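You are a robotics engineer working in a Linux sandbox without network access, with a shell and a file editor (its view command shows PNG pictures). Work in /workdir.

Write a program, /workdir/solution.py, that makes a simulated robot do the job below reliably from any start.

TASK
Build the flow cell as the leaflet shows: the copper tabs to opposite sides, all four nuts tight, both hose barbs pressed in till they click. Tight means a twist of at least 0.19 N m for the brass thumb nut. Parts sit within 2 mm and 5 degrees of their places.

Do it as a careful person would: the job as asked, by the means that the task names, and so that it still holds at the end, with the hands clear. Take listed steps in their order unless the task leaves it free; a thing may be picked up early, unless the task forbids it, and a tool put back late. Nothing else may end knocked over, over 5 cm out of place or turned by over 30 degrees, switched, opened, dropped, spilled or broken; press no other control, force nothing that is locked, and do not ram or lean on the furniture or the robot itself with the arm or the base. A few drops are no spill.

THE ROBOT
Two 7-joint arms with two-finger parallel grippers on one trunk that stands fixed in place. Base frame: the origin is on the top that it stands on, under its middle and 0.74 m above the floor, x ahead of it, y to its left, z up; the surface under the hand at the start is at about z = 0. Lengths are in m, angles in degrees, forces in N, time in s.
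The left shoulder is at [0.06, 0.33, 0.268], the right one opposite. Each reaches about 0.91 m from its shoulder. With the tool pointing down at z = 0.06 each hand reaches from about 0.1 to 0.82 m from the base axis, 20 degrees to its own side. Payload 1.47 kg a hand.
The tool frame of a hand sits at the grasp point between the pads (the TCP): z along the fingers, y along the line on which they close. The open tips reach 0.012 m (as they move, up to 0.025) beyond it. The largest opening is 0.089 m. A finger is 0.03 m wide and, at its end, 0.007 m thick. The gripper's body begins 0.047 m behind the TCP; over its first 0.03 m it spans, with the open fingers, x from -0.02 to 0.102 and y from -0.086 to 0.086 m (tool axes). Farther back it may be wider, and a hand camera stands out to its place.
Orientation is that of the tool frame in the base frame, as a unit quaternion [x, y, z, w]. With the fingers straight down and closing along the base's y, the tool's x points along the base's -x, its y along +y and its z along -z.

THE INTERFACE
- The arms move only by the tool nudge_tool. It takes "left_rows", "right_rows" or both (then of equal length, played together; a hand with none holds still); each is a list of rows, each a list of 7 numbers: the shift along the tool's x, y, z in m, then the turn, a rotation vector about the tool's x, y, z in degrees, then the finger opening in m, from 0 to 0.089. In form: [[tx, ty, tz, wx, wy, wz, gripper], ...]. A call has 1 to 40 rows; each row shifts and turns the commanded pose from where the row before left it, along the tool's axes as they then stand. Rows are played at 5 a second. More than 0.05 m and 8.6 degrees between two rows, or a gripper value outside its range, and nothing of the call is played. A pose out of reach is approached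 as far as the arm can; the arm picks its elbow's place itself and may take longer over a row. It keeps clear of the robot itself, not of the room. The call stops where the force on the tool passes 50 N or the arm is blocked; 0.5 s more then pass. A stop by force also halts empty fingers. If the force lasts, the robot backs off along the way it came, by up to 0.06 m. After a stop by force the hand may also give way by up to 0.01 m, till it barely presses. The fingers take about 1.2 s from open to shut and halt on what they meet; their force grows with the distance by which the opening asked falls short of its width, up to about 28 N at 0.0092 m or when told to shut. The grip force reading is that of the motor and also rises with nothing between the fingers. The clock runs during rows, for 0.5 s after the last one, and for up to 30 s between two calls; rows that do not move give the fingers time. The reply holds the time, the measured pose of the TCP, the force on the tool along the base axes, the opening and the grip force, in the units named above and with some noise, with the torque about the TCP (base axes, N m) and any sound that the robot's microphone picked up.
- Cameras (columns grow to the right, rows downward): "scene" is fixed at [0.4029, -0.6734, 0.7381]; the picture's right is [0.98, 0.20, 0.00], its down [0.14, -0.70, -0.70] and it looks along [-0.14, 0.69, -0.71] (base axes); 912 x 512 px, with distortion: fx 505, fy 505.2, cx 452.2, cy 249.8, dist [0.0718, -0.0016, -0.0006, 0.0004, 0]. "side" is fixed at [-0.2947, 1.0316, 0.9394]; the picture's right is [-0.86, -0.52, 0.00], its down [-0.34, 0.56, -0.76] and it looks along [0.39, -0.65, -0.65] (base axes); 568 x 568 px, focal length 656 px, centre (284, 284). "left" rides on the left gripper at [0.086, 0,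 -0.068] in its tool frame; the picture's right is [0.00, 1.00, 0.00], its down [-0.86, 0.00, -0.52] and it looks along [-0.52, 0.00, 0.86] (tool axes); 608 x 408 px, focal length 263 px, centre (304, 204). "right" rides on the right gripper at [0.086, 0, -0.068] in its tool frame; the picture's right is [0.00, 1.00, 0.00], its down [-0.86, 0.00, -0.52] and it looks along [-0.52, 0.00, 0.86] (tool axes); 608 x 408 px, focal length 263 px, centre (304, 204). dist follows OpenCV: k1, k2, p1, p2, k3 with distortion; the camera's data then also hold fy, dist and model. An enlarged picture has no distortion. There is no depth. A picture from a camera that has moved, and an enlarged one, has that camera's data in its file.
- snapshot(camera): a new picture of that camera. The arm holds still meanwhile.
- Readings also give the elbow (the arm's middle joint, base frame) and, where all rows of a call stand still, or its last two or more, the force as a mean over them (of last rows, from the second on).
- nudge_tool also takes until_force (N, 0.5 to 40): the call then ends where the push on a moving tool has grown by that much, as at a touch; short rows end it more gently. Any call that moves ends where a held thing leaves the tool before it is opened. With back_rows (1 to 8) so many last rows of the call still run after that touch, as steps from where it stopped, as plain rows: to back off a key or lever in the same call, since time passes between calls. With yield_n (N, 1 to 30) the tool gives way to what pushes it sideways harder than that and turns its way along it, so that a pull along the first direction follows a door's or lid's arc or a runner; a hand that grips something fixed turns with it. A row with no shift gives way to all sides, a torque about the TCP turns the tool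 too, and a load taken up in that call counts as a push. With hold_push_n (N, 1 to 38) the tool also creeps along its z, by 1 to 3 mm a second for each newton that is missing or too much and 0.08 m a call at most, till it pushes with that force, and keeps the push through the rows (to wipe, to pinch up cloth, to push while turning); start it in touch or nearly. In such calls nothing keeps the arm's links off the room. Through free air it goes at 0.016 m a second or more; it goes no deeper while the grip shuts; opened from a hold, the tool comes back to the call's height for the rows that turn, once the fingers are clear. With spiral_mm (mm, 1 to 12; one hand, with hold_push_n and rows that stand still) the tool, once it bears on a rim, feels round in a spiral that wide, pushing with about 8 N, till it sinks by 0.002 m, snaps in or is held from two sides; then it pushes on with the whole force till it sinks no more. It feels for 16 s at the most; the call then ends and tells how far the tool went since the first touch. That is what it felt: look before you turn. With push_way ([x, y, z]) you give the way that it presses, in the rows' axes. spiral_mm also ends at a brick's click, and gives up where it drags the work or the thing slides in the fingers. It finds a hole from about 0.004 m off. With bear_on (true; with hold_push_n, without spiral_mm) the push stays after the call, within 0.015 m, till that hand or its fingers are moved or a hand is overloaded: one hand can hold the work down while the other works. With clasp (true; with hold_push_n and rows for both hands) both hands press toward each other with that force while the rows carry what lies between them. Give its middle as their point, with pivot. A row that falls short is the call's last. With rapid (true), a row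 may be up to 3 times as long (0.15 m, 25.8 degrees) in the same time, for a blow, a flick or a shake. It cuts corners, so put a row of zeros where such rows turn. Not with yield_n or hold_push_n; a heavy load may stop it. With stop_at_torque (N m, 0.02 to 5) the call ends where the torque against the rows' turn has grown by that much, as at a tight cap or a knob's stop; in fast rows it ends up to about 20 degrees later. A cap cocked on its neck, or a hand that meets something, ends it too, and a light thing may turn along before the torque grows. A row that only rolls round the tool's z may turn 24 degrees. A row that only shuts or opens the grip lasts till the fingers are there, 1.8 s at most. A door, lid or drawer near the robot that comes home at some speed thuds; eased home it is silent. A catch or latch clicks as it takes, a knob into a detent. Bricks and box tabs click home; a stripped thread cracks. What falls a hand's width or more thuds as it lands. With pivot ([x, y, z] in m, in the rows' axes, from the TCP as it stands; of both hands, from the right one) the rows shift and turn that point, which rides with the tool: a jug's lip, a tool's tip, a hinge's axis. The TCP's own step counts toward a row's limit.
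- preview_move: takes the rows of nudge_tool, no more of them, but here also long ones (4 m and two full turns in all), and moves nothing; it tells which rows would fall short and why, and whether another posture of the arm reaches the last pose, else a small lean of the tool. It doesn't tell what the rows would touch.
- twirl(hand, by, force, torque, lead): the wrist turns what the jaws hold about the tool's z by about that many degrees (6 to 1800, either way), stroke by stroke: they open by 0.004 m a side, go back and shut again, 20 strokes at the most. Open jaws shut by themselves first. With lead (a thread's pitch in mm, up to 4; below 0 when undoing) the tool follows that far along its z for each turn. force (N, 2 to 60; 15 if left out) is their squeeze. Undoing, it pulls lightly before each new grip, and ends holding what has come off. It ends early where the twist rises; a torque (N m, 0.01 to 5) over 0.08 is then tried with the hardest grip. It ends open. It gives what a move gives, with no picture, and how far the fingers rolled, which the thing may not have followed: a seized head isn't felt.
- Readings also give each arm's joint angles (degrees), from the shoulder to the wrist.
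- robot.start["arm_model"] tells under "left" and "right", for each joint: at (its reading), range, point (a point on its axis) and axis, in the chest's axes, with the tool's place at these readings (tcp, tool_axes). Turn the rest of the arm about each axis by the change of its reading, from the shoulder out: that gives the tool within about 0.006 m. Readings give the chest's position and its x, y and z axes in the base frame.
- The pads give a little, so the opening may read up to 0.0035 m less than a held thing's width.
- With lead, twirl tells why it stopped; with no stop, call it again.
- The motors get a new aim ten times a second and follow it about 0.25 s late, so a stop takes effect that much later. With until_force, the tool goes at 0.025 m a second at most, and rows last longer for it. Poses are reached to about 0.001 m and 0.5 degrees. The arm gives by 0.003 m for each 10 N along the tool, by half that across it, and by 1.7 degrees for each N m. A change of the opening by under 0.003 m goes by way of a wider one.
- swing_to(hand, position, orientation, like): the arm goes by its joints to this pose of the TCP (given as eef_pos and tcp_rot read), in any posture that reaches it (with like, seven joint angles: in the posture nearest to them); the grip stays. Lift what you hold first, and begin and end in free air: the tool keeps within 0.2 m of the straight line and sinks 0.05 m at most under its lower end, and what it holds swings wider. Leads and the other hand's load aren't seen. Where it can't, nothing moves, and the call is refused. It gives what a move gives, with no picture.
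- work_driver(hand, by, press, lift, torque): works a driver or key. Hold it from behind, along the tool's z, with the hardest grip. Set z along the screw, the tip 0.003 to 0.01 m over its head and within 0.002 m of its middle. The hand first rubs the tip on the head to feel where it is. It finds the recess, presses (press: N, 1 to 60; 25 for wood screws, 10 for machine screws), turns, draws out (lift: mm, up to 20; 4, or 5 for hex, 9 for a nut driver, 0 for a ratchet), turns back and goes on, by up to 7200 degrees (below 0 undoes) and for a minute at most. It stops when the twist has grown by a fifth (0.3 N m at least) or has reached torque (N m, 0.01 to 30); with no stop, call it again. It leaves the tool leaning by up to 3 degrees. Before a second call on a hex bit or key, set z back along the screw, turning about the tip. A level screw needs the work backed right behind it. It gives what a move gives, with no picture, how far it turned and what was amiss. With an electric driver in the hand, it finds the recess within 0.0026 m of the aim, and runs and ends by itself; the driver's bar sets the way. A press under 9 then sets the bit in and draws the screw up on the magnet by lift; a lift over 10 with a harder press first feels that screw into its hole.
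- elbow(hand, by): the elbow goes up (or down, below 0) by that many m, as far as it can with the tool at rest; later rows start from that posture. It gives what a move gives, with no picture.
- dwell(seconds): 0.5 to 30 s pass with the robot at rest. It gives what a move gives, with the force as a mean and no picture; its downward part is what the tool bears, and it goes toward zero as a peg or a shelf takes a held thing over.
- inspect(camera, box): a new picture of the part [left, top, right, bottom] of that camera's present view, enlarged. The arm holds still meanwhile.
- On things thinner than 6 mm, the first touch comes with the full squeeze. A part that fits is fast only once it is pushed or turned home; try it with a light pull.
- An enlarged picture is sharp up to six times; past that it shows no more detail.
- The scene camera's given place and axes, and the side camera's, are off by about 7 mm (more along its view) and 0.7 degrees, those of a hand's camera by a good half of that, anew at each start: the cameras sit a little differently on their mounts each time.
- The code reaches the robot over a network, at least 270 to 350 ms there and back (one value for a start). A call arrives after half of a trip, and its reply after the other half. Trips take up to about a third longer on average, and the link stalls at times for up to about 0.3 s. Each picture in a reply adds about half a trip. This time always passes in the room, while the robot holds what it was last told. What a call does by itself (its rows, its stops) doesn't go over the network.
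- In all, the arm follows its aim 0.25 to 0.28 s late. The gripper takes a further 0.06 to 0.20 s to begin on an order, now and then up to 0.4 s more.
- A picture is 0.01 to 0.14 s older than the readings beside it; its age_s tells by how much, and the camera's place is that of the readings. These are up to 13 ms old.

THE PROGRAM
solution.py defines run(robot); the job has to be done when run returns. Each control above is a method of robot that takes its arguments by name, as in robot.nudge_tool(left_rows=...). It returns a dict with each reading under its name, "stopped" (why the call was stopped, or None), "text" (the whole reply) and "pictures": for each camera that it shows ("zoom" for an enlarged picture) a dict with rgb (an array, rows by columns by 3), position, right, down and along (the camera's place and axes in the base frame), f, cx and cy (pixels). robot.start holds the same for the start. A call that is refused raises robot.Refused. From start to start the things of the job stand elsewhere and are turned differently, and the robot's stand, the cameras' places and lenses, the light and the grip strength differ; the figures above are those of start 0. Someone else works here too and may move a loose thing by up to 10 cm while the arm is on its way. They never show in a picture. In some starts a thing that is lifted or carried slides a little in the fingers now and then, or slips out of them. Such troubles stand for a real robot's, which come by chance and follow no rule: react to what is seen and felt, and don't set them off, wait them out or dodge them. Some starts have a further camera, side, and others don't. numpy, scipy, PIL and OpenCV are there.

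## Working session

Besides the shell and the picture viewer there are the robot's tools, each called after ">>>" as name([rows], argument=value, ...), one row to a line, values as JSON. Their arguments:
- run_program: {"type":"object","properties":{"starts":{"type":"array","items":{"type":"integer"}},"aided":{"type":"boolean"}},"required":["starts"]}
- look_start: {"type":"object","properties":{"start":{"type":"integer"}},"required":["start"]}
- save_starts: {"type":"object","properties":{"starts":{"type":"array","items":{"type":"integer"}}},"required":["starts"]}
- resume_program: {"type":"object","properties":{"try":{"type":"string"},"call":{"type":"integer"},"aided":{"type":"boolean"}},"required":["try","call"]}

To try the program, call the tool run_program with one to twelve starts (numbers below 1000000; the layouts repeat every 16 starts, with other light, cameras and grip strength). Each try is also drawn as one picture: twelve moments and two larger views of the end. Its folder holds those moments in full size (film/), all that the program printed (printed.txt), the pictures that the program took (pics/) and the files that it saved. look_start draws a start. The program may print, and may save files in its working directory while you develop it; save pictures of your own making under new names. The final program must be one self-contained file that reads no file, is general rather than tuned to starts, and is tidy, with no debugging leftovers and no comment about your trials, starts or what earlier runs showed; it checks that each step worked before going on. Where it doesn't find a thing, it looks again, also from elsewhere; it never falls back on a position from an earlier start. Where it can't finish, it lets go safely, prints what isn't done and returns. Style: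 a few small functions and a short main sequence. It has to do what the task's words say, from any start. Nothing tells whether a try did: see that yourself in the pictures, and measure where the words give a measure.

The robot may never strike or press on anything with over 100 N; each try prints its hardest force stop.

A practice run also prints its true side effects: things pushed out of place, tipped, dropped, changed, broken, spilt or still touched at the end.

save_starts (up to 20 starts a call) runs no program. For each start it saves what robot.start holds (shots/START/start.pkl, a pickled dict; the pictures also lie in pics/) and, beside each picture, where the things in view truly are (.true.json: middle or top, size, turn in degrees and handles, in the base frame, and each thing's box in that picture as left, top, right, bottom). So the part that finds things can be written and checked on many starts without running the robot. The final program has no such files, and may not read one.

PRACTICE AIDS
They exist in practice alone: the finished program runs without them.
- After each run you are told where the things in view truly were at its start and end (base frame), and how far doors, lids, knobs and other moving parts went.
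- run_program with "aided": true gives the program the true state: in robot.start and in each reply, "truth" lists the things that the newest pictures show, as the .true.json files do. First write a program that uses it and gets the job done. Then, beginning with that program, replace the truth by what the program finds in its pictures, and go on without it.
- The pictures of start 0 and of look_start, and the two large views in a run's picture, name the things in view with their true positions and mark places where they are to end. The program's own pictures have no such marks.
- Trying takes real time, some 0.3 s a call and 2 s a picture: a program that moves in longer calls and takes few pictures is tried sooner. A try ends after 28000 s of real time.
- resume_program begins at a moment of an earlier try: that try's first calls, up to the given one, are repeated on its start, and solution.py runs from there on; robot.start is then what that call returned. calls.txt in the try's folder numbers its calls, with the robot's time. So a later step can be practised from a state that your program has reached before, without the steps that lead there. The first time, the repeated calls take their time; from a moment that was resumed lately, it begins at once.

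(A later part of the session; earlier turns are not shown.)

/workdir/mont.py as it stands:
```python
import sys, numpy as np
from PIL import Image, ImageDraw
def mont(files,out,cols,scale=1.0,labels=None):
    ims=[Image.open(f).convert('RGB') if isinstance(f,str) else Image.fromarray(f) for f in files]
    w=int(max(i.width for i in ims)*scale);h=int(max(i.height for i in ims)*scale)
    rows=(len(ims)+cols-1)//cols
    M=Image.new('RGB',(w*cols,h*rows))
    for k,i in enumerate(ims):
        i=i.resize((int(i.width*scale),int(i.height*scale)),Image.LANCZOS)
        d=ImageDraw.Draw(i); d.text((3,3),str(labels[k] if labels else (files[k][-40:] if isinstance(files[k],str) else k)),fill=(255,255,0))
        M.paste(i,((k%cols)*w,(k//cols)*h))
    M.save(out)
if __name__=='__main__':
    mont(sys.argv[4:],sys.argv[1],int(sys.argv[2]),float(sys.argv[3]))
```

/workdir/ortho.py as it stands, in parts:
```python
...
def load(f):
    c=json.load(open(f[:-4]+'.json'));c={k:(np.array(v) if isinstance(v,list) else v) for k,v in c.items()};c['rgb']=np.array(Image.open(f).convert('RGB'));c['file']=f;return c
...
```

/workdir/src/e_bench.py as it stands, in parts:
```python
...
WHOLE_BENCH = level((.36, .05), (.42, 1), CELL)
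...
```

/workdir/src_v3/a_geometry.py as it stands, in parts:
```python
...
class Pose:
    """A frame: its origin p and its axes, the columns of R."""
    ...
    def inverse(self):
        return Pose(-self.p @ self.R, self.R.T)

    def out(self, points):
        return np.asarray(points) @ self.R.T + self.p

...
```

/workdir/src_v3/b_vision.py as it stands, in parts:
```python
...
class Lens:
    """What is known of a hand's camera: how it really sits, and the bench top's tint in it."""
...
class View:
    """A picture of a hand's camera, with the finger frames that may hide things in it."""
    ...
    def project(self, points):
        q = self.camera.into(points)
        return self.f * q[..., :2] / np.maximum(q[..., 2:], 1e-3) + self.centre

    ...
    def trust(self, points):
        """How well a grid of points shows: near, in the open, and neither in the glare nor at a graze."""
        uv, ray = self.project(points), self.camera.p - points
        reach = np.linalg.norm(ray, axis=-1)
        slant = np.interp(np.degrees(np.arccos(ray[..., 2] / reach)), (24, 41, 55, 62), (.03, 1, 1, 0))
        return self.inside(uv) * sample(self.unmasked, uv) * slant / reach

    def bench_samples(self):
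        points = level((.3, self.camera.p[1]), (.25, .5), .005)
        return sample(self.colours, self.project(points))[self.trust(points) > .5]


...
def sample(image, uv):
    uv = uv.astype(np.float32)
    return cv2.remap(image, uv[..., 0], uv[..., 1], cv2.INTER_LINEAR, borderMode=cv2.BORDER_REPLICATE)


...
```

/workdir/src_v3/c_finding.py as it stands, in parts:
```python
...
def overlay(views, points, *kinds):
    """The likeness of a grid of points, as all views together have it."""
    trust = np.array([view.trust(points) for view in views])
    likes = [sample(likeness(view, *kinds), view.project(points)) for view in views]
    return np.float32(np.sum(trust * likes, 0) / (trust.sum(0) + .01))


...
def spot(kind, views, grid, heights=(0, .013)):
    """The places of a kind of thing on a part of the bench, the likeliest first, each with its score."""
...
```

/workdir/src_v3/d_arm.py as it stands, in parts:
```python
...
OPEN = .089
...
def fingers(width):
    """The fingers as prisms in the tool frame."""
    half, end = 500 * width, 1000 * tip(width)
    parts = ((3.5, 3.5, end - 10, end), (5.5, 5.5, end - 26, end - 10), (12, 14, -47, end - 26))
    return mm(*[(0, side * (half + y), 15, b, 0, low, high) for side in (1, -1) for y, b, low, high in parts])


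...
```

>>> run_program(starts=[17,22,23,24,26,28,29,30,4,21,31,25], aided=true)

```text
start 17: the program ran to its end; ended at 1222 s after 697 calls; force stops 0; side effects: none; picture: runs/025_start17/film.png
truly, at the start (base frame, m): current collector middle [0.321, 0.655, 0.016], turned 18.0 degrees; graphite plate middle [0.371, 0.54, 0.023], turned 173.0 degrees; gasket middle [0.361, 0.489, 0.015], turned 18.0 degrees; membrane frame middle [0.152, 0.688, 0.016], turned 18.0 degrees; gasket middle [0.233, 0.447, 0.017], turned 18.0 degrees; graphite plate middle [0.288, 0.48, 0.022], turned 116.0 degrees; current collector middle [0.348, 0.575, 0.016], turned 18.0 degrees; insulator plate middle [0.179, 0.608, 0.017], turned 18.0 degrees; end plate middle [0.285, 0.055, 0.013], turned -86.0 degrees; spring washer middle [0.197, 0.254, 0.004], turned -61.0 degrees; spring washer middle [0.314, 0.16, 0.004], turned 50.0 degrees; spring washer middle [0.433, 0.192, 0.004], turned -112.0 degrees; spring washer middle [0.296, -0.05, 0.004], turned -146.0 degrees; brass thumb nut middle [0.44, 0.02, 0.018], turned -18.0 degrees; brass thumb nut middle [0.411, 0.278, 0.007], turned 60.0 degrees; brass thumb nut middle [0.236, -0.055, 0.007], turned -6.0 degrees
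truly, at the end (base frame, m): current collector middle [0.31, 0.295, 0.021], turned 90.0 degrees; graphite plate middle [0.31, 0.281, 0.049], turned 90.0 degrees; gasket middle [0.31, 0.28, 0.035], turned -90.0 degrees; membrane frame middle [0.31, 0.28, 0.038], turned -90.0 degrees; gasket middle [0.31, 0.28, 0.041], turned -90.0 degrees; graphite plate middle [0.31, 0.28, 0.028], turned -90.0 degrees; current collector middle [0.31, 0.266, 0.056], turned -90.0 degrees; insulator plate middle [0.31, 0.28, 0.06], turned -90.0 degrees; end plate middle [0.31, 0.28, 0.076], turned 90.0 degrees; spring washer middle [0.197, 0.254, 0.004], turned -61.0 degrees; spring washer middle [0.314, 0.16, 0.004], turned 50.0 degrees; spring washer middle [0.278, 0.332, 0.079], turned 24.0 degrees; spring washer middle [0.296, -0.05, 0.004], turned -146.0 degrees; brass thumb nut middle [0.44, 0.02, 0.018], turned -18.0 degrees; brass thumb nut middle [0.411, 0.278, 0.007], turned 60.0 degrees; brass thumb nut middle [0.236, -0.055, 0.007], turned -6.0 degrees
uncovering the parts: the fingers meet something beside it
uncovering the parts: the fingers meet something beside it
uncovering the parts: the fingers meet something beside it
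uncovering the parts: the fingers meet something beside it
uncovering the parts: the fingers meet something beside it
uncovering the parts: the fingers meet something beside it
putting in the insulator: the left hand finds no way
putting in the washer: the right hand finds no way
putting in the washer: the right hand finds no way
putting in the washer: the right hand finds no way
putting in the washer: the right hand finds no way
putting in the washer: the right hand finds no way
putting in the washer: the right hand finds no way
putting in the washer: the right hand finds no way
putting in the washer: the right hand finds no way
putting in the washer: the right hand finds no way
putting in the washer: the right hand finds no way
putting in the washer: the right hand finds no way
putting in the washer: the right hand finds no way
Stopped: putting in the washer did not work. Not put in: washer, washer, washer, nut, nut, nut, nut, barb, barb. The nuts are not tight.

start 22: the program ran to its end; ended at 1225 s after 656 calls; force stops 3, the hardest at 60 N; side effects: rp base was pushed out of place; rp dish was pushed out of place; picture: runs/025_start22/film.png
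truly, at the start (base frame, m): current collector middle [0.353, 0.288, 0.016], turned 2.0 degrees; graphite plate middle [0.132, 0.008, 0.006], turned 157.0 degrees; gasket middle [0.344, 0.118, 0.015], turned 2.0 degrees; membrane frame middle [0.225, 0.383, 0.016], turned 0.0 degrees; gasket middle [0.225, 0.128, 0.015], turned 0.0 degrees; graphite plate middle [0.318, 0.117, 0.023], turned 94.0 degrees; current collector middle [0.356, 0.203, 0.016], turned 2.0 degrees; insulator plate middle [0.225, 0.298, 0.017], turned 0.0 degrees; end plate middle [0.175, -0.232, 0.013], turned 98.0 degrees; spring washer middle [0.35, -0.449, 0.004], turned 154.0 degrees; spring washer middle [0.268, -0.344, 0.004], turned -115.0 degrees; spring washer middle [0.357, -0.178, 0.015], turned 151.0 degrees; spring washer middle [0.465, -0.392, 0.004], turned -162.0 degrees; brass thumb nut middle [0.254, -0.445, 0.007], turned 171.0 degrees; brass thumb nut middle [0.406, -0.07, 0.007], turned 174.0 degrees; brass thumb nut middle [0.358, -0.082, 0.007], turned -169.0 degrees
truly, at the end (base frame, m): current collector middle [0.256, 0.008, 0.021], turned 98.0 degrees; graphite plate middle [0.258, -0.007, 0.028], turned 99.0 degrees; gasket middle [0.258, -0.007, 0.041], turned 98.0 degrees; membrane frame middle [0.257, -0.006, 0.038], turned -82.0 degrees; gasket middle [0.258, -0.007, 0.035], turned -82.0 degrees; graphite plate middle [0.258, -0.007, 0.049], turned 98.0 degrees; current collector middle [0.26, -0.021, 0.056], turned -81.0 degrees; insulator plate middle [0.258, -0.007, 0.06], turned 98.0 degrees; end plate middle [0.257, -0.006, 0.076], turned 98.0 degrees; spring washer middle [0.28, -0.346, 0.004], turned -57.0 degrees; spring washer middle [0.265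, -0.34, 0.004], turned -110.0 degrees; spring washer middle [0.217, 0.04, 0.079], turned -36.0 degrees; brass thumb nut middle [0.252, -0.366, 0.007], turned -85.0 degrees; brass thumb nut middle [0.406, -0.07, 0.007], turned 174.0 degrees; brass thumb nut middle [0.356, -0.053, 0.007], turned -179.0 degrees; brass thumb nut middle [0.321, -0.209, 0.018], turned -103.0 degrees
putting in the end plate: the base is not made out
putting in the washer: it is not where it seemed to be
putting in the washer: what was taken for it is a barb
putting in the washer: the right hand has no place to look from
putting in the washer: the right hand has no place to look from
putting in the washer: the right hand has no place to look from
putting in the washer: the right hand has no place to look from
putting in the washer: the right hand has no place to look from
putting in the washer: the right hand has no place to look from
putting in the washer: the right hand has no place to look from
putting in the washer: the right hand has no place to look from
putting in the washer: the right hand has no place to look from
putting in the washer: the right hand has no place to look from
Stopped: putting in the washer did not work. Not put in: washer, washer, washer, nut, nut, nut, nut, barb, barb. The nuts are not tight.

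start 23: the program ran to its end; ended at 2635 s after 961 calls; force stops 0; side effects: none; picture: runs/025_start23/film.png
truly, at the start (base frame, m): current collector middle [0.428, 0.322, 0.016], turned -2.0 degrees; graphite plate middle [0.456, 0.187, 0.02], turned 164.0 degrees; gasket middle [0.41, 0.152, 0.026], turned -2.0 degrees; membrane frame middle [0.239, 0.407, 0.016], turned 4.0 degrees; gasket middle [0.257, 0.153, 0.015], turned 4.0 degrees; graphite plate middle [0.392, 0.398, 0.02], turned -24.0 degrees; current collector middle [0.425, 0.237, 0.016], turned -2.0 degrees; insulator plate middle [0.245, 0.322, 0.017], turned 4.0 degrees; end plate middle [0.3, -0.191, 0.013], turned -103.0 degrees; spring washer middle [0.247, -0.406, 0.004], turned -145.0 degrees; spring washer middle [0.236, 0.081, 0.004], turned -66.0 degrees; spring washer middle [0.12, -0.083, 0.004], turned -29.0 degrees; spring washer middle [0.378, -0.348, 0.015], turned 142.0 degrees; brass thumb nut middle [0.425, -0.33, 0.018], turned 83.0 degrees; brass thumb nut middle [0.263, -0.345, 0.007], turned -179.0 degrees; brass thumb nut middle [0.546, -0.408, 0.007], turned 81.0 degrees
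truly, at the end (base frame, m): current collector middle [0.309, -0.005, 0.02], turned 89.0 degrees; graphite plate middle [0.309, -0.02, 0.027], turned 89.0 degrees; gasket middle [0.309, -0.02, 0.041], turned -91.0 degrees; membrane frame middle [0.309, -0.02, 0.038], turned 89.0 degrees; gasket middle [0.309, -0.02, 0.035], turned -91.0 degrees; graphite plate middle [0.309, -0.02, 0.048], turned -91.0 degrees; current collector middle [0.309, -0.034, 0.056], turned -91.0 degrees; insulator plate middle [0.309, -0.02, 0.06], turned -91.0 degrees; end plate middle [0.309, -0.02, 0.075], turned 89.0 degrees; spring washer middle [0.341, -0.072, 0.078], turned 161.0 degrees; spring washer middle [0.343, 0.032, 0.078], turned -119.0 degrees; spring washer middle [0.277, 0.032, 0.078], turned 60.0 degrees; spring washer middle [0.275, -0.071, 0.078], turned 35.0 degrees; brass thumb nut middle [0.275, -0.071, 0.089], turned -6.0 degrees; brass thumb nut middle [0.343, 0.032, 0.089], turned 79.0 degrees; brass thumb nut middle [0.277, 0.033, 0.089], turned 173.0 degrees
The flow cell is built.

start 24: the program ran to its end; ended at 323 s after 193 calls; force stops 0; side effects: none; picture: runs/025_start24/film.png
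truly, at the start (base frame, m): current collector middle [0.421, 0.834, 0.016], turned -5.0 degrees; graphite plate middle [0.631, 0.698, 0.006], turned -86.0 degrees; gasket middle [0.392, 0.666, 0.015], turned -5.0 degrees; membrane frame middle [0.18, 0.845, 0.016], turned -12.0 degrees; gasket middle [0.123, 0.596, 0.027], turned -12.0 degrees; graphite plate middle [0.081, 0.603, 0.019], turned -115.0 degrees; current collector middle [0.414, 0.75, 0.016], turned -5.0 degrees; insulator plate middle [0.162, 0.762, 0.017], turned -12.0 degrees; end plate middle [0.229, 0.259, 0.013], turned 175.0 degrees; spring washer middle [0.173, 0.454, 0.004], turned -129.0 degrees; spring washer middle [0.472, 0.398, 0.004], turned -139.0 degrees; spring washer middle [0.333, 0.178, 0.004], turned -105.0 degrees; spring washer middle [0.562, 0.063, 0.004], turned -138.0 degrees; brass thumb nut middle [0.47, 0.445, 0.007], turned 51.0 degrees; brass thumb nut middle [0.407, 0.265, 0.018], turned -2.0 degrees; brass thumb nut middle [0.317, 0.123, 0.007], turned 158.0 degrees
truly, at the end (base frame, m): current collector middle [0.421, 0.834, 0.016], turned -5.0 degrees; graphite plate middle [0.631, 0.698, 0.006], turned -86.0 degrees; gasket middle [0.392, 0.666, 0.015], turned -5.0 degrees; membrane frame middle [0.18, 0.845, 0.016], turned -12.0 degrees; gasket middle [0.123, 0.596, 0.027], turned -12.0 degrees; graphite plate middle [0.081, 0.603, 0.019], turned -115.0 degrees; current collector middle [0.414, 0.75, 0.016], turned -5.0 degrees; insulator plate middle [0.162, 0.762, 0.017], turned -12.0 degrees; end plate middle [0.229, 0.259, 0.013], turned 175.0 degrees; spring washer middle [0.173, 0.454, 0.004], turned -129.0 degrees; spring washer middle [0.472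, 0.398, 0.004], turned -139.0 degrees; spring washer middle [0.333, 0.178, 0.004], turned -105.0 degrees; spring washer middle [0.562, 0.063, 0.004], turned -138.0 degrees; brass thumb nut middle [0.47, 0.445, 0.007], turned 51.0 degrees; brass thumb nut middle [0.407, 0.265, 0.018], turned -2.0 degrees; brass thumb nut middle [0.317, 0.123, 0.007], turned 158.0 degrees
Stopped: the base is not found. Not put in: collector, graphite, gasket, membrane, gasket, graphite, collector, insulator, end plate, washer, washer, washer, washer, nut, nut, nut, nut, barb, barb. The nuts are not tight.

start 26: the program ran to its end; ended at 2729 s after 1061 calls; force stops 0; side effects: none; picture: runs/025_start26/film.png
truly, at the start (base frame, m): current collector middle [0.4, 0.502, 0.016], turned 0.0 degrees; graphite plate middle [0.43, 0.224, 0.006], turned -98.0 degrees; gasket middle [0.386, 0.332, 0.015], turned 0.0 degrees; membrane frame middle [0.179, 0.535, 0.016], turned -2.0 degrees; gasket middle [0.171, 0.28, 0.015], turned -2.0 degrees; graphite plate middle [0.13, 0.651, 0.006], turned -3.0 degrees; current collector middle [0.4, 0.417, 0.016], turned 0.0 degrees; insulator plate middle [0.176, 0.45, 0.017], turned -2.0 degrees; end plate middle [0.283, -0.001, 0.013], turned 161.0 degrees; spring washer middle [0.472, -0.243, 0.004], turned -10.0 degrees; spring washer middle [0.478, 0.364, 0.004], turned 83.0 degrees; spring washer middle [0.459, 0.049, 0.015], turned 87.0 degrees; spring washer middle [0.594, -0.139, 0.004], turned 14.0 degrees; brass thumb nut middle [0.432, -0.285, 0.007], turned 12.0 degrees; brass thumb nut middle [0.452, -0.108, 0.018], turned 24.0 degrees; brass thumb nut middle [0.498, 0.035, 0.007], turned -163.0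 degrees
truly, at the end (base frame, m): current collector middle [0.31, 0.165, 0.056], turned -90.0 degrees; graphite plate middle [0.31, 0.179, 0.028], turned 90.0 degrees; gasket middle [0.31, 0.179, 0.041], turned -90.0 degrees; membrane frame middle [0.31, 0.18, 0.038], turned -90.0 degrees; gasket middle [0.31, 0.18, 0.035], turned -90.0 degrees; graphite plate middle [0.31, 0.18, 0.048], turned -90.0 degrees; current collector middle [0.31, 0.194, 0.02], turned 90.0 degrees; insulator plate middle [0.31, 0.18, 0.06], turned -90.0 degrees; end plate middle [0.31, 0.18, 0.075], turned -90.0 degrees; spring washer middle [0.342, 0.128, 0.078], turned -162.0 degrees; spring washer middle [0.343, 0.231, 0.078], turned -53.0 degrees; spring washer middle [0.277, 0.128, 0.078], turned 11.0 degrees; spring washer middle [0.277, 0.231, 0.078], turned 95.0 degrees; brass thumb nut middle [0.277, 0.232, 0.089], turned 51.0 degrees; brass thumb nut middle [0.277, 0.128, 0.089], turned 136.0 degrees; brass thumb nut middle [0.343, 0.128, 0.089], turned 93.0 degrees
putting in the collector: it slipped out of the fingers
putting in the collector: the right hand finds no way
putting in the gasket: the fingers meet something beside it
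putting in the gasket: it has to be gripped anew
putting in the washer: the fingers missed it
putting in the nut: it slipped out of the fingers
putting in the nut: it slipped out of the fingers
putting in the nut: it slipped out of the fingers
The flow cell is built.

start 28: the program ran to its end; ended at 550 s after 305 calls; force stops 0; side effects: none; picture: runs/025_start28/film.png
truly, at the start (base frame, m): current collector middle [0.441, 0.327, 0.016], turned 5.0 degrees; graphite plate middle [0.45, 0.023, 0.006], turned -24.0 degrees; gasket middle [0.442, 0.156, 0.015], turned 5.0 degrees; membrane frame middle [0.307, 0.396, 0.016], turned -14.0 degrees; gasket middle [0.245, 0.149, 0.015], turned -14.0 degrees; graphite plate middle [0.483, 0.407, 0.006], turned 94.0 degrees; current collector middle [0.449, 0.242, 0.016], turned 5.0 degrees; insulator plate middle [0.286, 0.314, 0.017], turned -14.0 degrees; end plate middle [0.206, -0.238, 0.013], turned 50.0 degrees; spring washer middle [0.276, 0.079, 0.004], turned -159.0 degrees; spring washer middle [0.547, -0.277, 0.004], turned -10.0 degrees; spring washer middle [0.445, -0.22, 0.015], turned 41.0 degrees; spring washer middle [0.316, -0.175, 0.004], turned -3.0 degrees; brass thumb nut middle [0.165, 0.055, 0.007], turned -96.0 degrees; brass thumb nut middle [0.46, -0.444, 0.007], turned 49.0 degrees; brass thumb nut middle [0.381, -0.238, 0.018], turned 21.0 degrees
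truly, at the end (base frame, m): current collector middle [0.441, 0.327, 0.016], turned 5.0 degrees; graphite plate middle [0.45, 0.023, 0.006], turned -24.0 degrees; gasket middle [0.442, 0.156, 0.015], turned 5.0 degrees; membrane frame middle [0.307, 0.396, 0.016], turned -14.0 degrees; gasket middle [0.245, 0.149, 0.015], turned -14.0 degrees; graphite plate middle [0.483, 0.407, 0.006], turned 94.0 degrees; current collector middle [0.31, -0.005, 0.021], turned 90.0 degrees; insulator plate middle [0.286, 0.314, 0.017], turned -14.0 degrees; end plate middle [0.206, -0.238, 0.013], turned 50.0 degrees; spring washer middle [0.276, 0.079, 0.004], turned -159.0 degrees; spring washer middle [0.547, -0.277, 0.004], turned -10.0 degrees; spring washer middle [0.445, -0.22, 0.015], turned 41.0 degrees; spring washer middle [0.316, -0.175, 0.004], turned -3.0 degrees; brass thumb nut middle [0.165, 0.055, 0.007], turned -96.0 degrees; brass thumb nut middle [0.46, -0.444, 0.007], turned 49.0 degrees; brass thumb nut middle [0.381, -0.238, 0.018], turned 21.0 degrees
putting in the collector: it is not seen in its place
putting in the graphite: the fingers meet something beside it
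putting in the graphite: the fingers meet something beside it
putting in the graphite: the fingers meet something beside it
putting in the graphite: the fingers meet something beside it
putting in the graphite: the fingers meet something beside it
putting in the graphite: the fingers meet something beside it
putting in the graphite: the fingers meet something beside it
putting in the graphite: the fingers meet something beside it
putting in the graphite: the fingers meet something beside it
putting in the graphite: the fingers meet something beside it
putting in the graphite: the right hand has no place to look from
putting in the graphite: the right hand has no place to look from
Stopped: putting in the graphite did not work. Not put in: graphite, gasket, membrane, gasket, graphite, collector, insulator, end plate, washer, washer, washer, washer, nut, nut, nut, nut, barb, barb. The nuts are not tight.

start 29: the program ran to its end; ended at 2859 s after 1119 calls; force stops 0; side effects: none; picture: runs/025_start29/film.png
truly, at the start (base frame, m): current collector middle [0.413, 0.29, 0.016], turned 0.0 degrees; graphite plate middle [0.444, 0.29, 0.023], turned -140.0 degrees; gasket middle [0.399, 0.12, 0.015], turned 0.0 degrees; membrane frame middle [0.189, 0.409, 0.016], turned 17.0 degrees; gasket middle [0.262, 0.165, 0.015], turned 17.0 degrees; graphite plate middle [0.623, 0.354, 0.006], turned -5.0 degrees; current collector middle [0.414, 0.205, 0.016], turned 0.0 degrees; insulator plate middle [0.213, 0.328, 0.017], turned 17.0 degrees; end plate middle [0.233, -0.226, 0.013], turned -3.0 degrees; spring washer middle [0.569, -0.327, 0.004], turned 16.0 degrees; spring washer middle [0.526, -0.345, 0.004], turned 79.0 degrees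; spring washer middle [0.325, -0.329, 0.004], turned -21.0 degrees; spring washer middle [0.446, -0.026, 0.004], turned -19.0 degrees; brass thumb nut middle [0.202, 0.08, 0.007], turned -180.0 degrees; brass thumb nut middle [0.117, -0.055, 0.007], turned -73.0 degrees; brass thumb nut middle [0.338, -0.167, 0.007], turned 14.0 degrees
truly, at the end (base frame, m): current collector middle [0.309, -0.035, 0.056], turned -90.0 degrees; graphite plate middle [0.31, -0.02, 0.048], turned -90.0 degrees; gasket middle [0.309, -0.02, 0.035], turned 90.0 degrees; membrane frame middle [0.309, -0.019, 0.038], turned -90.0 degrees; gasket middle [0.31, -0.019, 0.041], turned -91.0 degrees; graphite plate middle [0.31, -0.019, 0.028], turned -90.0 degrees; current collector middle [0.31, -0.005, 0.02], turned 90.0 degrees; insulator plate middle [0.31, -0.019, 0.06], turned -90.0 degrees; end plate middle [0.31, -0.019, 0.075], turned 90.0 degrees; spring washer middle [0.277, 0.033, 0.078], turned 63.0 degrees; spring washer middle [0.342, -0.071, 0.078], turned -158.0 degrees; spring washer middle [0.276, -0.071, 0.078], turned 74.0 degrees; spring washer middle [0.343, 0.033, 0.078], turned -118.0 degrees; brass thumb nut middle [0.342, -0.072, 0.089], turned 42.0 degrees; brass thumb nut middle [0.277, 0.033, 0.089], turned -92.0 degrees; brass thumb nut middle [0.343, 0.032, 0.089], turned -177.0 degrees
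putting in the graphite: it slipped out of the fingers
putting in the graphite: the fingers meet something beside it
putting in the graphite: the fingers meet something beside it
putting in the graphite: the fingers meet something beside it
putting in the barb: it does not go in
putting in the barb: it does not go in
putting in the barb: it does not go in
putting in the barb: it is not seen in its place
The flow cell is built.

start 30: the program ran to its end; ended at 808 s after 467 calls; force stops 1, the hardest at 50 N; side effects: none; picture: runs/025_start30/film.png
truly, at the start (base frame, m): current collector middle [0.448, 0.74, 0.016], turned -5.0 degrees; graphite plate middle [0.088, 0.647, 0.006], turned 115.0 degrees; gasket middle [0.418, 0.572, 0.015], turned -5.0 degrees; membrane frame middle [0.275, 0.783, 0.016], turned 0.0 degrees; gasket middle [0.275, 0.528, 0.015], turned 0.0 degrees; graphite plate middle [0.291, 0.861, 0.006], turned -20.0 degrees; current collector middle [0.44, 0.656, 0.016], turned -5.0 degrees; insulator plate middle [0.275, 0.698, 0.017], turned 0.0 degrees; end plate middle [0.126, 0.159, 0.013], turned 157.0 degrees; spring washer middle [0.404, 0.412, 0.004], turned 40.0 degrees; spring washer middle [0.388, 0.104, 0.015], turned 49.0 degrees; spring washer middle [0.529, -0.019, 0.004], turned 124.0 degrees; spring washer middle [0.165, 0.268, 0.004], turned 41.0 degrees; brass thumb nut middle [0.462, 0.084, 0.018], turned -6.0 degrees; brass thumb nut middle [0.447, -0.075, 0.007], turned 101.0 degrees; brass thumb nut middle [0.529, 0.096, 0.007], turned -124.0 degrees
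truly, at the end (base frame, m): current collector middle [0.313, 0.393, 0.021], turned 92.0 degrees; graphite plate middle [0.088, 0.647, 0.006], turned 115.0 degrees; gasket middle [0.389, 0.521, 0.01], turned 5.0 degrees; membrane frame middle [0.275, 0.783, 0.016], turned 0.0 degrees; gasket middle [0.275, 0.528, 0.015], turned 0.0 degrees; graphite plate middle [0.314, 0.377, 0.028], turned 92.0 degrees; current collector middle [0.44, 0.656, 0.016], turned -5.0 degrees; insulator plate middle [0.275, 0.698, 0.017], turned 0.0 degrees; end plate middle [0.126, 0.159, 0.013], turned 157.0 degrees; spring washer middle [0.404, 0.412, 0.004], turned 40.0 degrees; spring washer middle [0.388, 0.104, 0.015], turned 49.0 degrees; spring washer middle [0.529, -0.019, 0.004], turned 124.0 degrees; spring washer middle [0.165, 0.268, 0.004], turned 41.0 degrees; brass thumb nut middle [0.462, 0.084, 0.018], turned -6.0 degrees; brass thumb nut middle [0.447, -0.075, 0.007], turned 101.0 degrees; brass thumb nut middle [0.529, 0.096, 0.007], turned -124.0 degrees
putting in the collector: the left hand was stopped in row 27 (left hand): the force on the tool passed its limit at 50 N (the readings are from after the stop); the commanded pose is now the measured one
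putting in the collector: the base is not made out
putting in the collector: it is not seen in its place
putting in the collector: the right hand finds no way
putting in the gasket: it slipped out of the fingers
putting in the gasket: the fingers meet something beside it
putting in the gasket: the fingers meet something beside it
putting in the gasket: the fingers meet something beside it
putting in the gasket: the fingers meet something beside it
putting in the gasket: the fingers meet something beside it
putting in the gasket: the fingers meet something beside it
putting in the gasket: the fingers meet something beside it
putting in the gasket: the fingers meet something beside it
putting in the gasket: the fingers meet something beside it
putting in the gasket: the fingers meet something beside it
putting in the gasket: the fingers meet something beside it
Stopped: putting in the gasket did not work. Not put in: gasket, membrane, gasket, graphite, collector, insulator, end plate, washer, washer, washer, washer, nut, nut, nut, nut, barb, barb. The nuts are not tight.

start 4: the program ran to its end; ended at 2502 s after 970 calls; force stops 0; side effects: none; picture: runs/025_start4/film.png
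truly, at the start (base frame, m): current collector middle [0.402, 0.428, 0.016], turned -4.0 degrees; graphite plate middle [0.119, 0.066, 0.006], turned -81.0 degrees; gasket middle [0.377, 0.259, 0.015], turned -4.0 degrees; membrane frame middle [0.215, 0.528, 0.016], turned -5.0 degrees; gasket middle [0.191, 0.275, 0.015], turned -5.0 degrees; graphite plate middle [0.358, 0.268, 0.023], turned -161.0 degrees; current collector middle [0.397, 0.343, 0.016], turned -4.0 degrees; insulator plate middle [0.207, 0.444, 0.017], turned -5.0 degrees; end plate middle [0.17, -0.143, 0.013], turned -51.0 degrees; spring washer middle [0.568, -0.231, 0.004], turned -1.0 degrees; spring washer middle [0.385, 0.058, 0.004], turned 25.0 degrees; spring washer middle [0.34, -0.269, 0.015], turned 142.0 degrees; spring washer middle [0.273, -0.121, 0.004], turned -144.0 degrees; brass thumb nut middle [0.429, 0.046, 0.007], turned -154.0 degrees; brass thumb nut middle [0.459, -0.18, 0.007], turned -110.0 degrees; brass thumb nut middle [0.403, -0.009, 0.007], turned 18.0 degrees
truly, at the end (base frame, m): current collector middle [0.26, 0.066, 0.056], turned -89.0 degrees; graphite plate middle [0.26, 0.08, 0.028], turned 90.0 degrees; gasket middle [0.26, 0.08, 0.041], turned 90.0 degrees; membrane frame middle [0.26, 0.081, 0.038], turned -90.0 degrees; gasket middle [0.26, 0.081, 0.035], turned -90.0 degrees; graphite plate middle [0.26, 0.08, 0.049], turned 90.0 degrees; current collector middle [0.26, 0.095, 0.02], turned 90.0 degrees; insulator plate middle [0.26, 0.081, 0.06], turned -89.0 degrees; end plate middle [0.259, 0.08, 0.075], turned -90.0 degrees; spring washer middle [0.226, 0.132, 0.078], turned -133.0 degrees; spring washer middle [0.228, 0.028, 0.078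], turned -29.0 degrees; spring washer middle [0.293, 0.132, 0.078], turned -171.0 degrees; spring washer middle [0.293, 0.029, 0.079], turned 28.0 degrees; brass thumb nut middle [0.293, 0.132, 0.089], turned 2.0 degrees; brass thumb nut middle [0.227, 0.132, 0.089], turned 58.0 degrees; brass thumb nut middle [0.227, 0.028, 0.089], turned 66.0 degrees
putting in the gasket: it slipped out of the fingers
putting in the washer: it is not seen in its place
putting in the washer: it is not seen in its place
putting in the nut: it slipped out of the fingers
The flow cell is built.

start 21: the program ran to its end; ended at 1582 s after 796 calls; force stops 0; side effects: none; picture: runs/025_start21/film.png
truly, at the start (base frame, m): current collector middle [0.421, 0.533, 0.016], turned -3.0 degrees; graphite plate middle [0.42, 0.387, 0.023], turned 91.0 degrees; gasket middle [0.4, 0.36, 0.015], turned -5.0 degrees; membrane frame middle [0.28, 0.58, 0.016], turned -4.0 degrees; gasket middle [0.263, 0.326, 0.015], turned -4.0 degrees; graphite plate middle [0.176, 0.631, 0.006], turned 91.0 degrees; current collector middle [0.416, 0.456, 0.016], turned 3.0 degrees; insulator plate middle [0.274, 0.495, 0.017], turned -4.0 degrees; end plate middle [0.113, 0.142, 0.013], turned 57.0 degrees; spring washer middle [0.217, 0.203, 0.004], turned -112.0 degrees; spring washer middle [0.407, -0.142, 0.015], turned -87.0 degrees; spring washer middle [0.548, -0.064, 0.004], turned 112.0 degrees; spring washer middle [0.31, -0.094, 0.004], turned -117.0 degrees; brass thumb nut middle [0.399, 0.202, 0.007], turned -61.0 degrees; brass thumb nut middle [0.421, 0.145, 0.007], turned 66.0 degrees; brass thumb nut middle [0.441, -0.254, 0.007], turned 114.0 degrees
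truly, at the end (base frame, m): current collector middle [0.302, 0.193, 0.021], turned 90.0 degrees; graphite plate middle [0.26, 0.03, 0.006], turned -150.0 degrees; gasket middle [0.302, 0.179, 0.035], turned 90.0 degrees; membrane frame middle [0.275, 0.042, 0.014], turned -34.0 degrees; gasket middle [0.24, -0.09, 0.001], turned -120.0 degrees; graphite plate middle [0.302, 0.179, 0.028], turned -90.0 degrees; current collector middle [0.416, 0.456, 0.016], turned 3.0 degrees; insulator plate middle [0.274, 0.495, 0.017], turned -4.0 degrees; end plate middle [0.113, 0.142, 0.013], turned 57.0 degrees; spring washer middle [0.217, 0.203, 0.004], turned -112.0 degrees; spring washer middle [0.407, -0.142, 0.015], turned -87.0 degrees; spring washer middle [0.548, -0.064, 0.004], turned 112.0 degrees; spring washer middle [0.31, -0.094, 0.004], turned -117.0 degrees; brass thumb nut middle [0.399, 0.202, 0.007], turned -61.0 degrees; brass thumb nut middle [0.421, 0.145, 0.007], turned 66.0 degrees; brass thumb nut middle [0.441, -0.254, 0.007], turned 114.0 degrees
putting in the gasket: it slipped out of the fingers
putting in the gasket: it has to be gripped anew
putting in the gasket: the base is not made out
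putting in the gasket: the base is not made out
putting in the gasket: the base is not made out
putting in the gasket: the base is not made out
putting in the gasket: the base is not made out
putting in the gasket: the base is not made out
putting in the gasket: the base is not made out
putting in the gasket: the base is not made out
putting in the gasket: the base is not made out
putting in the gasket: the base is not made out
Stopped: putting in the gasket did not work. Not put in: gasket, graphite, collector, insulator, end plate, washer, washer, washer, washer, nut, nut, nut, nut, barb, barb. The nuts are not tight.

start 31: the program ran to its end; ended at 3526 s after 1599 calls; force stops 0; side effects: none; picture: runs/025_start31/film.png
truly, at the start (base frame, m): current collector middle [0.301, 0.807, 0.016], turned 10.0 degrees; graphite plate middle [0.309, 0.792, 0.023], turned -154.0 degrees; gasket middle [0.315, 0.637, 0.015], turned 10.0 degrees; membrane frame middle [0.139, 0.865, 0.016], turned 10.0 degrees; gasket middle [0.181, 0.614, 0.015], turned 11.0 degrees; graphite plate middle [0.251, 0.636, 0.023], turned -146.0 degrees; current collector middle [0.315, 0.723, 0.016], turned 10.0 degrees; insulator plate middle [0.153, 0.781, 0.017], turned 10.0 degrees; end plate middle [0.212, 0.227, 0.013], turned -142.0 degrees; spring washer middle [0.381, 0.291, 0.015], turned 157.0 degrees; spring washer middle [0.438, 0.384, 0.004], turned 0.0 degrees; spring washer middle [0.324, 0.156, 0.004], turned -124.0 degrees; spring washer middle [0.305, 0.085, 0.004], turned -85.0 degrees; brass thumb nut middle [0.623, 0.191, 0.007], turned -13.0 degrees; brass thumb nut middle [0.532, 0.18, 0.007], turned 93.0 degrees; brass thumb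 nut middle [0.474, 0.279, 0.012], turned 26.0 degrees
truly, at the end (base frame, m): current collector middle [0.31, 0.465, 0.056], turned -90.0 degrees; graphite plate middle [0.309, 0.48, 0.049], turned 90.0 degrees; gasket middle [0.31, 0.48, 0.042], turned -90.0 degrees; membrane frame middle [0.31, 0.48, 0.038], turned -90.0 degrees; gasket middle [0.31, 0.48, 0.035], turned 90.0 degrees; graphite plate middle [0.31, 0.48, 0.028], turned -90.0 degrees; current collector middle [0.31, 0.495, 0.02], turned 90.0 degrees; insulator plate middle [0.31, 0.48, 0.06], turned -90.0 degrees; end plate middle [0.31, 0.48, 0.076], turned -90.0 degrees; spring washer middle [0.343, 0.532, 0.079], turned -95.0 degrees; spring washer middle [0.277, 0.428, 0.079], turned 103.0 degrees; spring washer middle [0.276, 0.532, 0.079], turned -29.0 degrees; spring washer middle [0.343, 0.428, 0.079], turned -28.0 degrees; brass thumb nut middle [0.277, 0.532, 0.089], turned 93.0 degrees; brass thumb nut middle [0.343, 0.428, 0.089], turned -71.0 degrees; brass thumb nut middle [0.277, 0.428, 0.089], turned -138.0 degrees
putting in the washer: it does not go down
putting in the washer: it does not go down
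putting in the nut: it is not where it seemed to be
putting in the nut: the fingers meet something beside it
putting in the nut: the fingers meet something beside it
putting in the nut: it slipped out of the fingers
putting in the barb: the fingers missed it
putting in the barb: what was taken for it is a washer
putting in the barb: the fingers meet something beside it
putting in the barb: the fingers meet something beside it
putting in the barb: what was taken for it is a washer
putting in the barb: what was taken for it is a washer
putting in the barb: what was taken for it is a washer
putting in the barb: what was taken for it is a washer
putting in the barb: what was taken for it is a washer
putting in the barb: what was taken for it is a washer
putting in the barb: what was taken for it is a washer
putting in the barb: the fingers meet something beside it
Stopped: putting in the barb did not work. Not put in: barb.

start 25: the program ran to its end; ended at 2698 s after 1013 calls; force stops 0; side effects: none; picture: runs/025_start25/film.png
truly, at the start (base frame, m): current collector middle [0.344, 0.647, 0.016], turned 2.0 degrees; graphite plate middle [0.337, 0.475, 0.023], turned -53.0 degrees; gasket middle [0.334, 0.477, 0.015], turned 2.0 degrees; membrane frame middle [0.083, 0.714, 0.016], turned 22.0 degrees; gasket middle [0.179, 0.477, 0.015], turned 22.0 degrees; graphite plate middle [0.561, 0.668, 0.006], turned -100.0 degrees; current collector middle [0.346, 0.562, 0.016], turned 2.0 degrees; insulator plate middle [0.115, 0.635, 0.017], turned 22.0 degrees; end plate middle [0.223, 0.082, 0.013], turned -166.0 degrees; spring washer middle [0.463, -0.048, 0.004], turned -3.0 degrees; spring washer middle [0.362, 0.371, 0.004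], turned -115.0 degrees; spring washer middle [0.369, -0.164, 0.004], turned 110.0 degrees; brass thumb nut middle [0.519, 0.014, 0.007], turned -129.0 degrees; brass thumb nut middle [0.374, 0.276, 0.007], turned -89.0 degrees; brass thumb nut middle [0.331, -0.003, 0.018], turned -134.0 degrees; brass thumb nut middle [0.276, -0.1, 0.007], turned 53.0 degrees
truly, at the end (base frame, m): current collector middle [0.26, 0.345, 0.02], turned 90.0 degrees; graphite plate middle [0.26, 0.331, 0.049], turned -90.0 degrees; gasket middle [0.26, 0.33, 0.041], turned 90.0 degrees; graphite plate middle [0.26, 0.331, 0.028], turned -90.0 degrees; current collector middle [0.26, 0.316, 0.056], turned -90.0 degrees; end plate middle [0.26, 0.33, 0.075], turned 90.0 degrees; spring washer middle [0.227, 0.279, 0.078], turned -101.0 degrees; spring washer middle [0.228, 0.382, 0.078], turned 160.0 degrees; spring washer middle [0.293, 0.278, 0.078], turned -151.0 degrees; spring washer middle [0.293, 0.382, 0.078], turned -26.0 degrees; brass thumb nut middle [0.227, 0.382, 0.089], turned 80.0 degrees; brass thumb nut middle [0.293, 0.382, 0.089], turned 94.0 degrees; brass thumb nut middle [0.293, 0.278, 0.089], turned 34.0 degrees; brass thumb nut middle [0.227, 0.278, 0.089], turned -98.0 degrees; hose barb middle [0.26, 0.312, 0.097], turned -167.0 degrees; hose barb middle [0.261, 0.348, 0.097], turned 15.0 degrees
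putting in the end plate: the fingers missed it
putting in the end plate: the fingers meet something beside it
putting in the end plate: the base is not made out
putting in the washer: it has to be gripped anew
The flow cell is built.
```

```bash
cd /workdir; cat L.sh; W=260 sh L.sh runs/025_start24 0 200 | grep -v '^[0-9]* [lr] nudge' | head -70
```

```text
# L.sh DIR FROM TO [regex to drop] : compact log between two call numbers
awk -v a=$2 -v b=$3 '$1>=a && $1<=b' $1/log.txt | grep -v -E "${4:-^$}" | grep -v -E "^[0-9]+ [0-9]+s twirl " | sed -E "s/^([0-9]+) [0-9]+s +/\1 /; s/'stopped': 'stopped in row ([0-9]+)[^,]*FORCE'.*/STOP\1/; s/the twist at the wrist rose to the torque asked for/TWIST/; s/'by': 1500, 'lead': 1, 'force': 15, //; s/'until_force': /uf/; s/ would fall short: row [0-9, ]*//; s/ \(1 is at the shoulder\)//; s/ J +(\{|$)/ \1/; s/  +/ /g" | cut -c1-${W:-170}
47 wall 0.738
59 l elbow 0 {'by': 0.2} (142.7 994.5 159.2 y160.2 t4.6) F [ 0.4 -0.7 0.9] w88.7/0 {'left hand out of reach, approached as far as the arm can': 'row 1'} 
62 calibrated left 4 (199.7 1050.2 0.0 y0.1 t0.0) 0.066 [ 1.8 -3. 2.4] [ 1.2 0.9 -0.2]
107 wall 0.738
119 l elbow 0 {'by': 0.2} (149.7 1053.3 144.5 y60.1 t5.1) F [ 0.4 -0.2 -1.7] w88.7/0 {'left hand out of reach, approached as far as the arm can': 'row 1'} 
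125 calibrated left 5 (145.1 1048.4 0.0 y1.1 t0.0) 0.048 [ 0.2 -3.8 0.8] [2.1 1.5 0.2]
170 wall 0.738
176 l elbow 0 {'by': 0.2} (97.4 1004.2 148.7 y-80.0 t8.9) F [1. 0.3 0.4] w88.7/0 {'left hand out of reach, approached as far as the arm can': 'row 1'} 
183 l elbow 0 {'by': 0.2} (93.2 1048.3 144.0 y60.1 t5.2) F [ 0. 0.3 -0.6] w88.7/0 {'left hand out of reach, approached as far as the arm can': 'row 1'} 
189 calibrated left 5 (90.1 1047.4 0.0 y0.3 t0.0) 0.064 [ 0.5 -4.8 -0.8] [ 0.3 2. -1.4]
```

View /workdir/runs/025_start24/film.png

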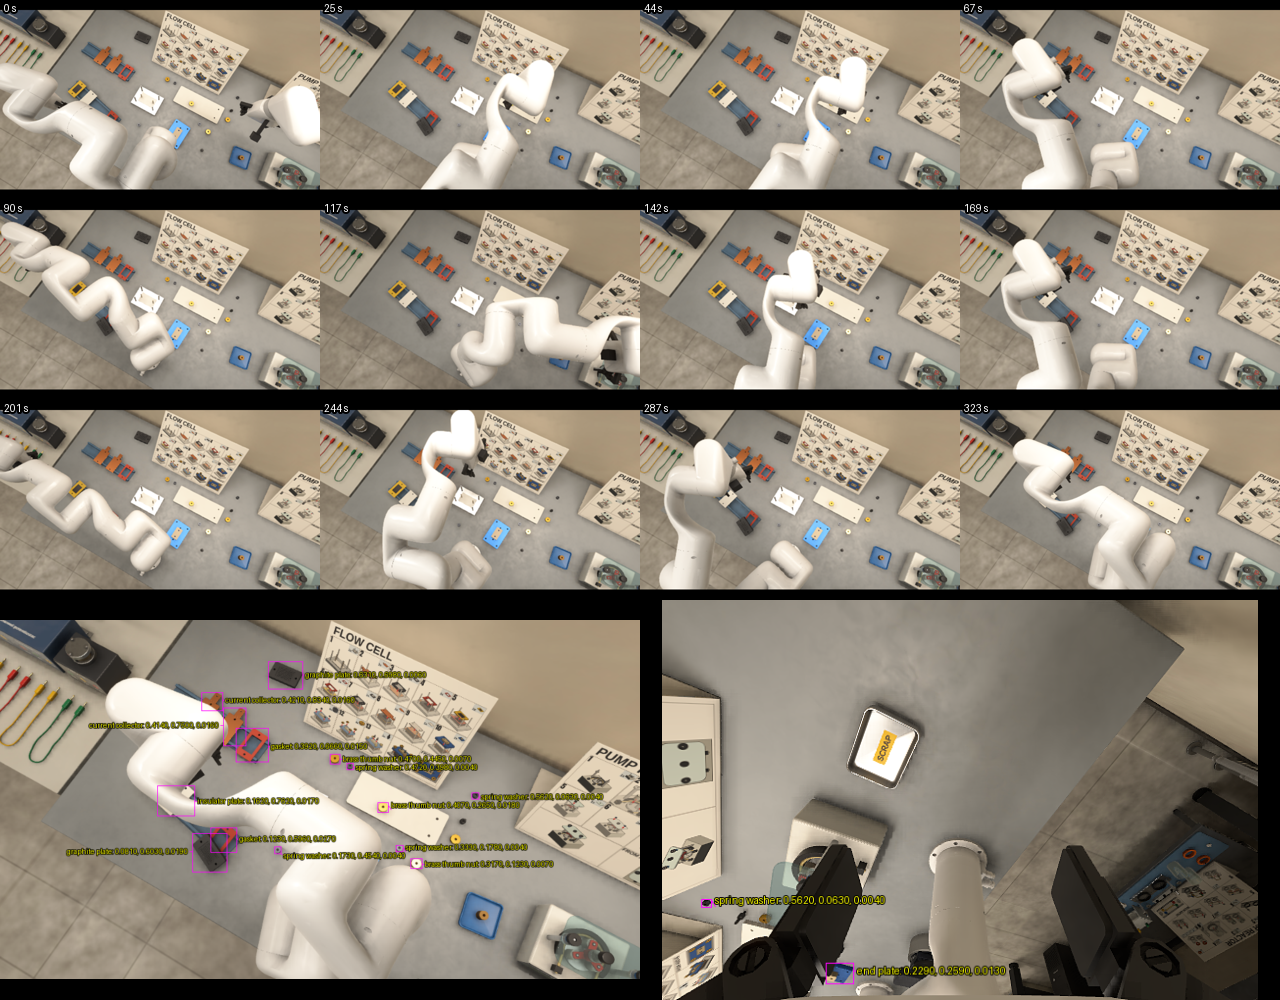

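```bash
cd /workdir && cat ortho.py | head -30; ls runs/025_start24/pics | head -20; cat runs/025_start24/pics/$(ls runs/025_start24/pics | grep json | sed -n 8p); head -20 runs/025_start24/calls.txt | cut -c1-150; head -c 600 runs/025_start24/truth.txt; du -sh runs; df -h /workdir | tail -1
```

```text
import json,glob,numpy as np,cv2
from PIL import Image
def load(f):
    c=json.load(open(f[:-4]+'.json'));c={k:(np.array(v) if isinstance(v,list) else v) for k,v in c.items()};c['rgb']=np.array(Image.open(f).convert('RGB'));c['file']=f;return c
def survey(s):
    d=(glob.glob(f'runs/005_start{s}')+glob.glob(f'runs/006_start{s}'))[0]
    return [load(f) for f in sorted(glob.glob(d+'/pics/*.png')) if '/000_' not in f]
if __name__=='__main__':
  ims=[]
  for s in range(16):
    X,Y=np.meshgrid(np.arange(.8,-.05,-.0028),np.arange(1.0,-.7,-.0028),indexing='ij');P=np.stack([X,Y,X*0+.01],-1)
    best=np.full(X.shape,9.);out=np.zeros(X.shape+(3,),np.uint8)
    for c in survey(s):
        q=(P-c['position'])@np.array([c['right'],c['down'],c['along']]).T
        u=c['f']*q[...,0]/q[...,2]+c['cx'];v=c['f']*q[...,1]/q[...,2]+c['cy']
        ok=(q[...,2]>0)&(u>0)&(u<607)&(v>0)&(v<375)&((v<238)|(abs(u-304)<85))
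        d=np.where(ok,np.linalg.norm(q,axis=-1),9);m=d<best;best[m]=d[m]
        out[m]=cv2.remap(c['rgb'],u.astype('f4'),v.astype('f4'),1)[m]
    ims.append(out)
  from mont import mont
  mont(ims,'v/a.png',3)
000_left.json
000_left.png
000_right.json
000_right.png
000_scene.json
000_scene.png
000_side.json
000_side.png
008_left.json
008_left.png
011_left.json
011_left.png
015_left.json
015_left.png
018_left.json
018_left.png
022_left.json
022_left.png
026_left.json
026_left.png
{"position": [0.3637, 0.3844, 0.3639], "right": [-1.0, -0.0024, -0.0004], "down": [-0.002, 0.7559, 0.6546], "along": [-0.0012, 0.6546, -0.7559], "f": 263.4, "cx": 304.0, "cy": 204.0, "age_s": 0.025}1 0.2 s preview_move
2 7.8 s nudge_tool
3 8.1 s preview_move
4 16.9 s nudge_tool
5 17.9 s nudge_tool
6 18.2 s snapshot
7 18.7 s preview_move
8 21.3 s nudge_tool
9 21.6 s snapshot
10 22.0 s preview_move
11 24.4 s nudge_tool
12 24.7 s snapshot
13 25.1 s preview_move
14 27.5 s nudge_tool
15 27.8 s snapshot
16 28.2 s preview_move
17 30.9 s nudge_tool
18 31.2 s snapshot
19 31.7 s preview_move
20 37.7 s nudge_tool
[6, [{"name": "current collector", "centre": [0.421, 0.834, 0.016], "size": [0.118, 0.052, 0.003], "yaw": -5.0, "tilt": 0, "foot_top_z": [0.014, 0.017]}, {"name": "graphite plate", "centre": [0.631, 0.698, 0.006], "size": [0.088, 0.052, 0.012], "yaw": -86.0, "tilt": 0, "foot_top_z": [0.0, 0.012]}, {"name": "gasket", "centre": [0.392, 0.666, 0.015], "size": [0.088, 0.052, 0.002], "yaw": -5.0, "tilt": 0, "foot_top_z": [0.014, 0.017]}, {"name": "membrane frame", "centre": [0.18, 0.845, 0.016], "size": [0.088, 0.052, 0.004], "yaw": -12.0, "tilt": 0, "foot_top_z": [0.014, 0.018]}, {"name": "gasket"3.3G	runs
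/dev/vda        252G  4.8G   77G   6% /
```

```bash
cd /workdir && cat >> dev.py <<'E'
import re
_st=pickle.load(open('/workdir/shots/0/start.pkl','rb'))
_c=_st['pictures']['left'];MOUNT=Pose(_st['left_eef_pos'],Rotation.from_quat(_st['left_tcp_rot']).as_matrix()).inverse()@View(_c,Lens()).told
def survey_of(d,k=0):
    """views of the k-th survey in a run"""
    walls=sorted({int(l.split()[0]) for l in open(d+'/log.txt') if ' wall ' in l})
    calls={int(l.split()[0]):l.split()[-1] for l in open(d+'/calls.txt') if l.split()[0].isdigit()}
    pics=[f for f in sorted(glob.glob(d+'/pics/*.png'),key=lambda f:int(os.path.basename(f).split('_')[0])) if '/000_' not in f]
    shots=[n for n in sorted(calls) if calls[n] in('snapshot','inspect')]
    assert len(shots)==len(pics),(len(shots),len(pics))
    end=walls[k];mine=[(n,f) for n,f in zip(shots,pics) if n<=end][-14:]
    while any('zoom' in f for n,f in mine): mine=mine[1:]
    lens={'left':Lens(),'right':Lens()};out=[]
    for n,f in mine:
        name='left' if 'left' in f else 'right';v=View(load(f),lens[name]);v.name=name;v.n=n
        v.fingers=[(v.told@MOUNT.inverse(),fingers(OPEN))];out.append(v)
    for name in lens:
        lens[name].tint=np.median(np.concatenate([v.bench_samples() for v in out if v.name==name]),0)[:2]
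    return out
def flat(views,grid):
    a=b=0
    for v in views: w=v.trust(grid)[...,None]**3;a=a+w*sample(v.rgb,v.project(grid));b=b+w
    return (a/(b+1e-9)).astype('u1')[::-1,::-1]
E
cat > t8.py <<'E'
from dev import *
ims=[]
for s in (17,22,23,24,26,28,29,30,4,21,31,25):
    vs=survey_of(f'runs/025_start{s}')
    print(s,len(vs),[('%.2f'%a,(p.p[:2]*1e3).round().tolist(),round(p.yaw)) for a,p in spot('base',vs,WHOLE_BENCH,(0,))[:5]])
    if s in(24,31): 
        ims+=[flat(vs,WHOLE_BENCH+.018*Z),np.dstack([np.uint8(255*overlay(vs,WHOLE_BENCH+.018*Z,'base'))[::-1,::-1]]*3)]
cv2.imwrite('v/a.png',np.vstack([np.hstack(ims[:2]),np.hstack(ims[2:])])[...,::-1])
E
python3 t8.py
```

```text
17 14 [('0.64', [310.0, 282.0], 90), ('0.38', [355.0, -470.0], 96), ('0.38', [193.0, 1042.0], 0), ('0.37', [283.0, 1022.0], 90), ('0.36', [555.0, -660.0], 132)]
22 14 [('0.49', [293.0, -788.0], 96), ('0.45', [258.0, -20.0], 84), ('0.45', [178.0, -768.0], 84), ('0.42', [568.0, -678.0], 24), ('0.37', [640.0, -565.0], 12)]
23 14 [('0.61', [308.0, -18.0], 90), ('0.53', [550.0, -798.0], 96), ('0.50', [730.0, -743.0], 138), ('0.48', [425.0, -373.0], 6), ('0.47', [553.0, -848.0], 96)]
24 14 [('0.64', [195.0, 1047.0], 0), ('0.59', [523.0, 1047.0], 6), ('0.47', [275.0, 1047.0], 0), ('0.42', [463.0, 1047.0], 0), ('0.41', [310.0, 480.0], 90)]
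26 14 [('0.64', [310.0, 187.0], 90), ('0.42', [553.0, -770.0], 84), ('0.37', [350.0, -563.0], 96), ('0.37', [288.0, 1000.0], 84), ('0.30', [355.0, -688.0], 90)]
28 14 [('0.59', [548.0, -778.0], 96), ('0.55', [310.0, -23.0], 90), ('0.47', [713.0, -725.0], 138), ('0.46', [550.0, -828.0], 90), ('0.42', [348.0, -788.0], 96)]
29 14 [('0.61', [310.0, -23.0], 90), ('0.48', [348.0, -783.0], 96), ('0.46', [548.0, -775.0], 96), ('0.44', [708.0, -720.0], 138), ('0.39', [238.0, -765.0], 6)]
30 14 [('0.53', [310.0, 382.0], 90), ('0.52', [-60.0, -735.0], 84), ('0.41', [-60.0, -683.0], 90), ('0.39', [-60.0, -630.0], 90), ('0.32', [410.0, 17.0], 174)]
4 14 [('0.61', [258.0, 82.0], 90), ('0.44', [293.0, -690.0], 96), ('0.39', [298.0, -823.0], 84), ('0.34', [378.0, -65.0], 0), ('0.29', [378.0, -275.0], 0)]
21 14 [('0.65', [193.0, 1047.0], 0), ('0.63', [308.0, 180.0], 90), ('0.45', [283.0, 1022.0], 90), ('0.38', [355.0, -563.0], 96), ('0.35', [415.0, -175.0], 174)]
31 14 [('0.64', [195.0, 1047.0], 0), ('0.57', [518.0, 1047.0], 0), ('0.55', [308.0, 475.0], 90), ('0.45', [260.0, 1047.0], 0), ('0.39', [353.0, -273.0], 90)]
25 14 [('0.45', [255.0, 330.0], 90), ('0.37', [683.0, -720.0], 114), ('0.36', [295.0, -533.0], 84), ('0.34', [243.0, 925.0], 96), ('0.33', [295.0, -418.0], 90)]
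```

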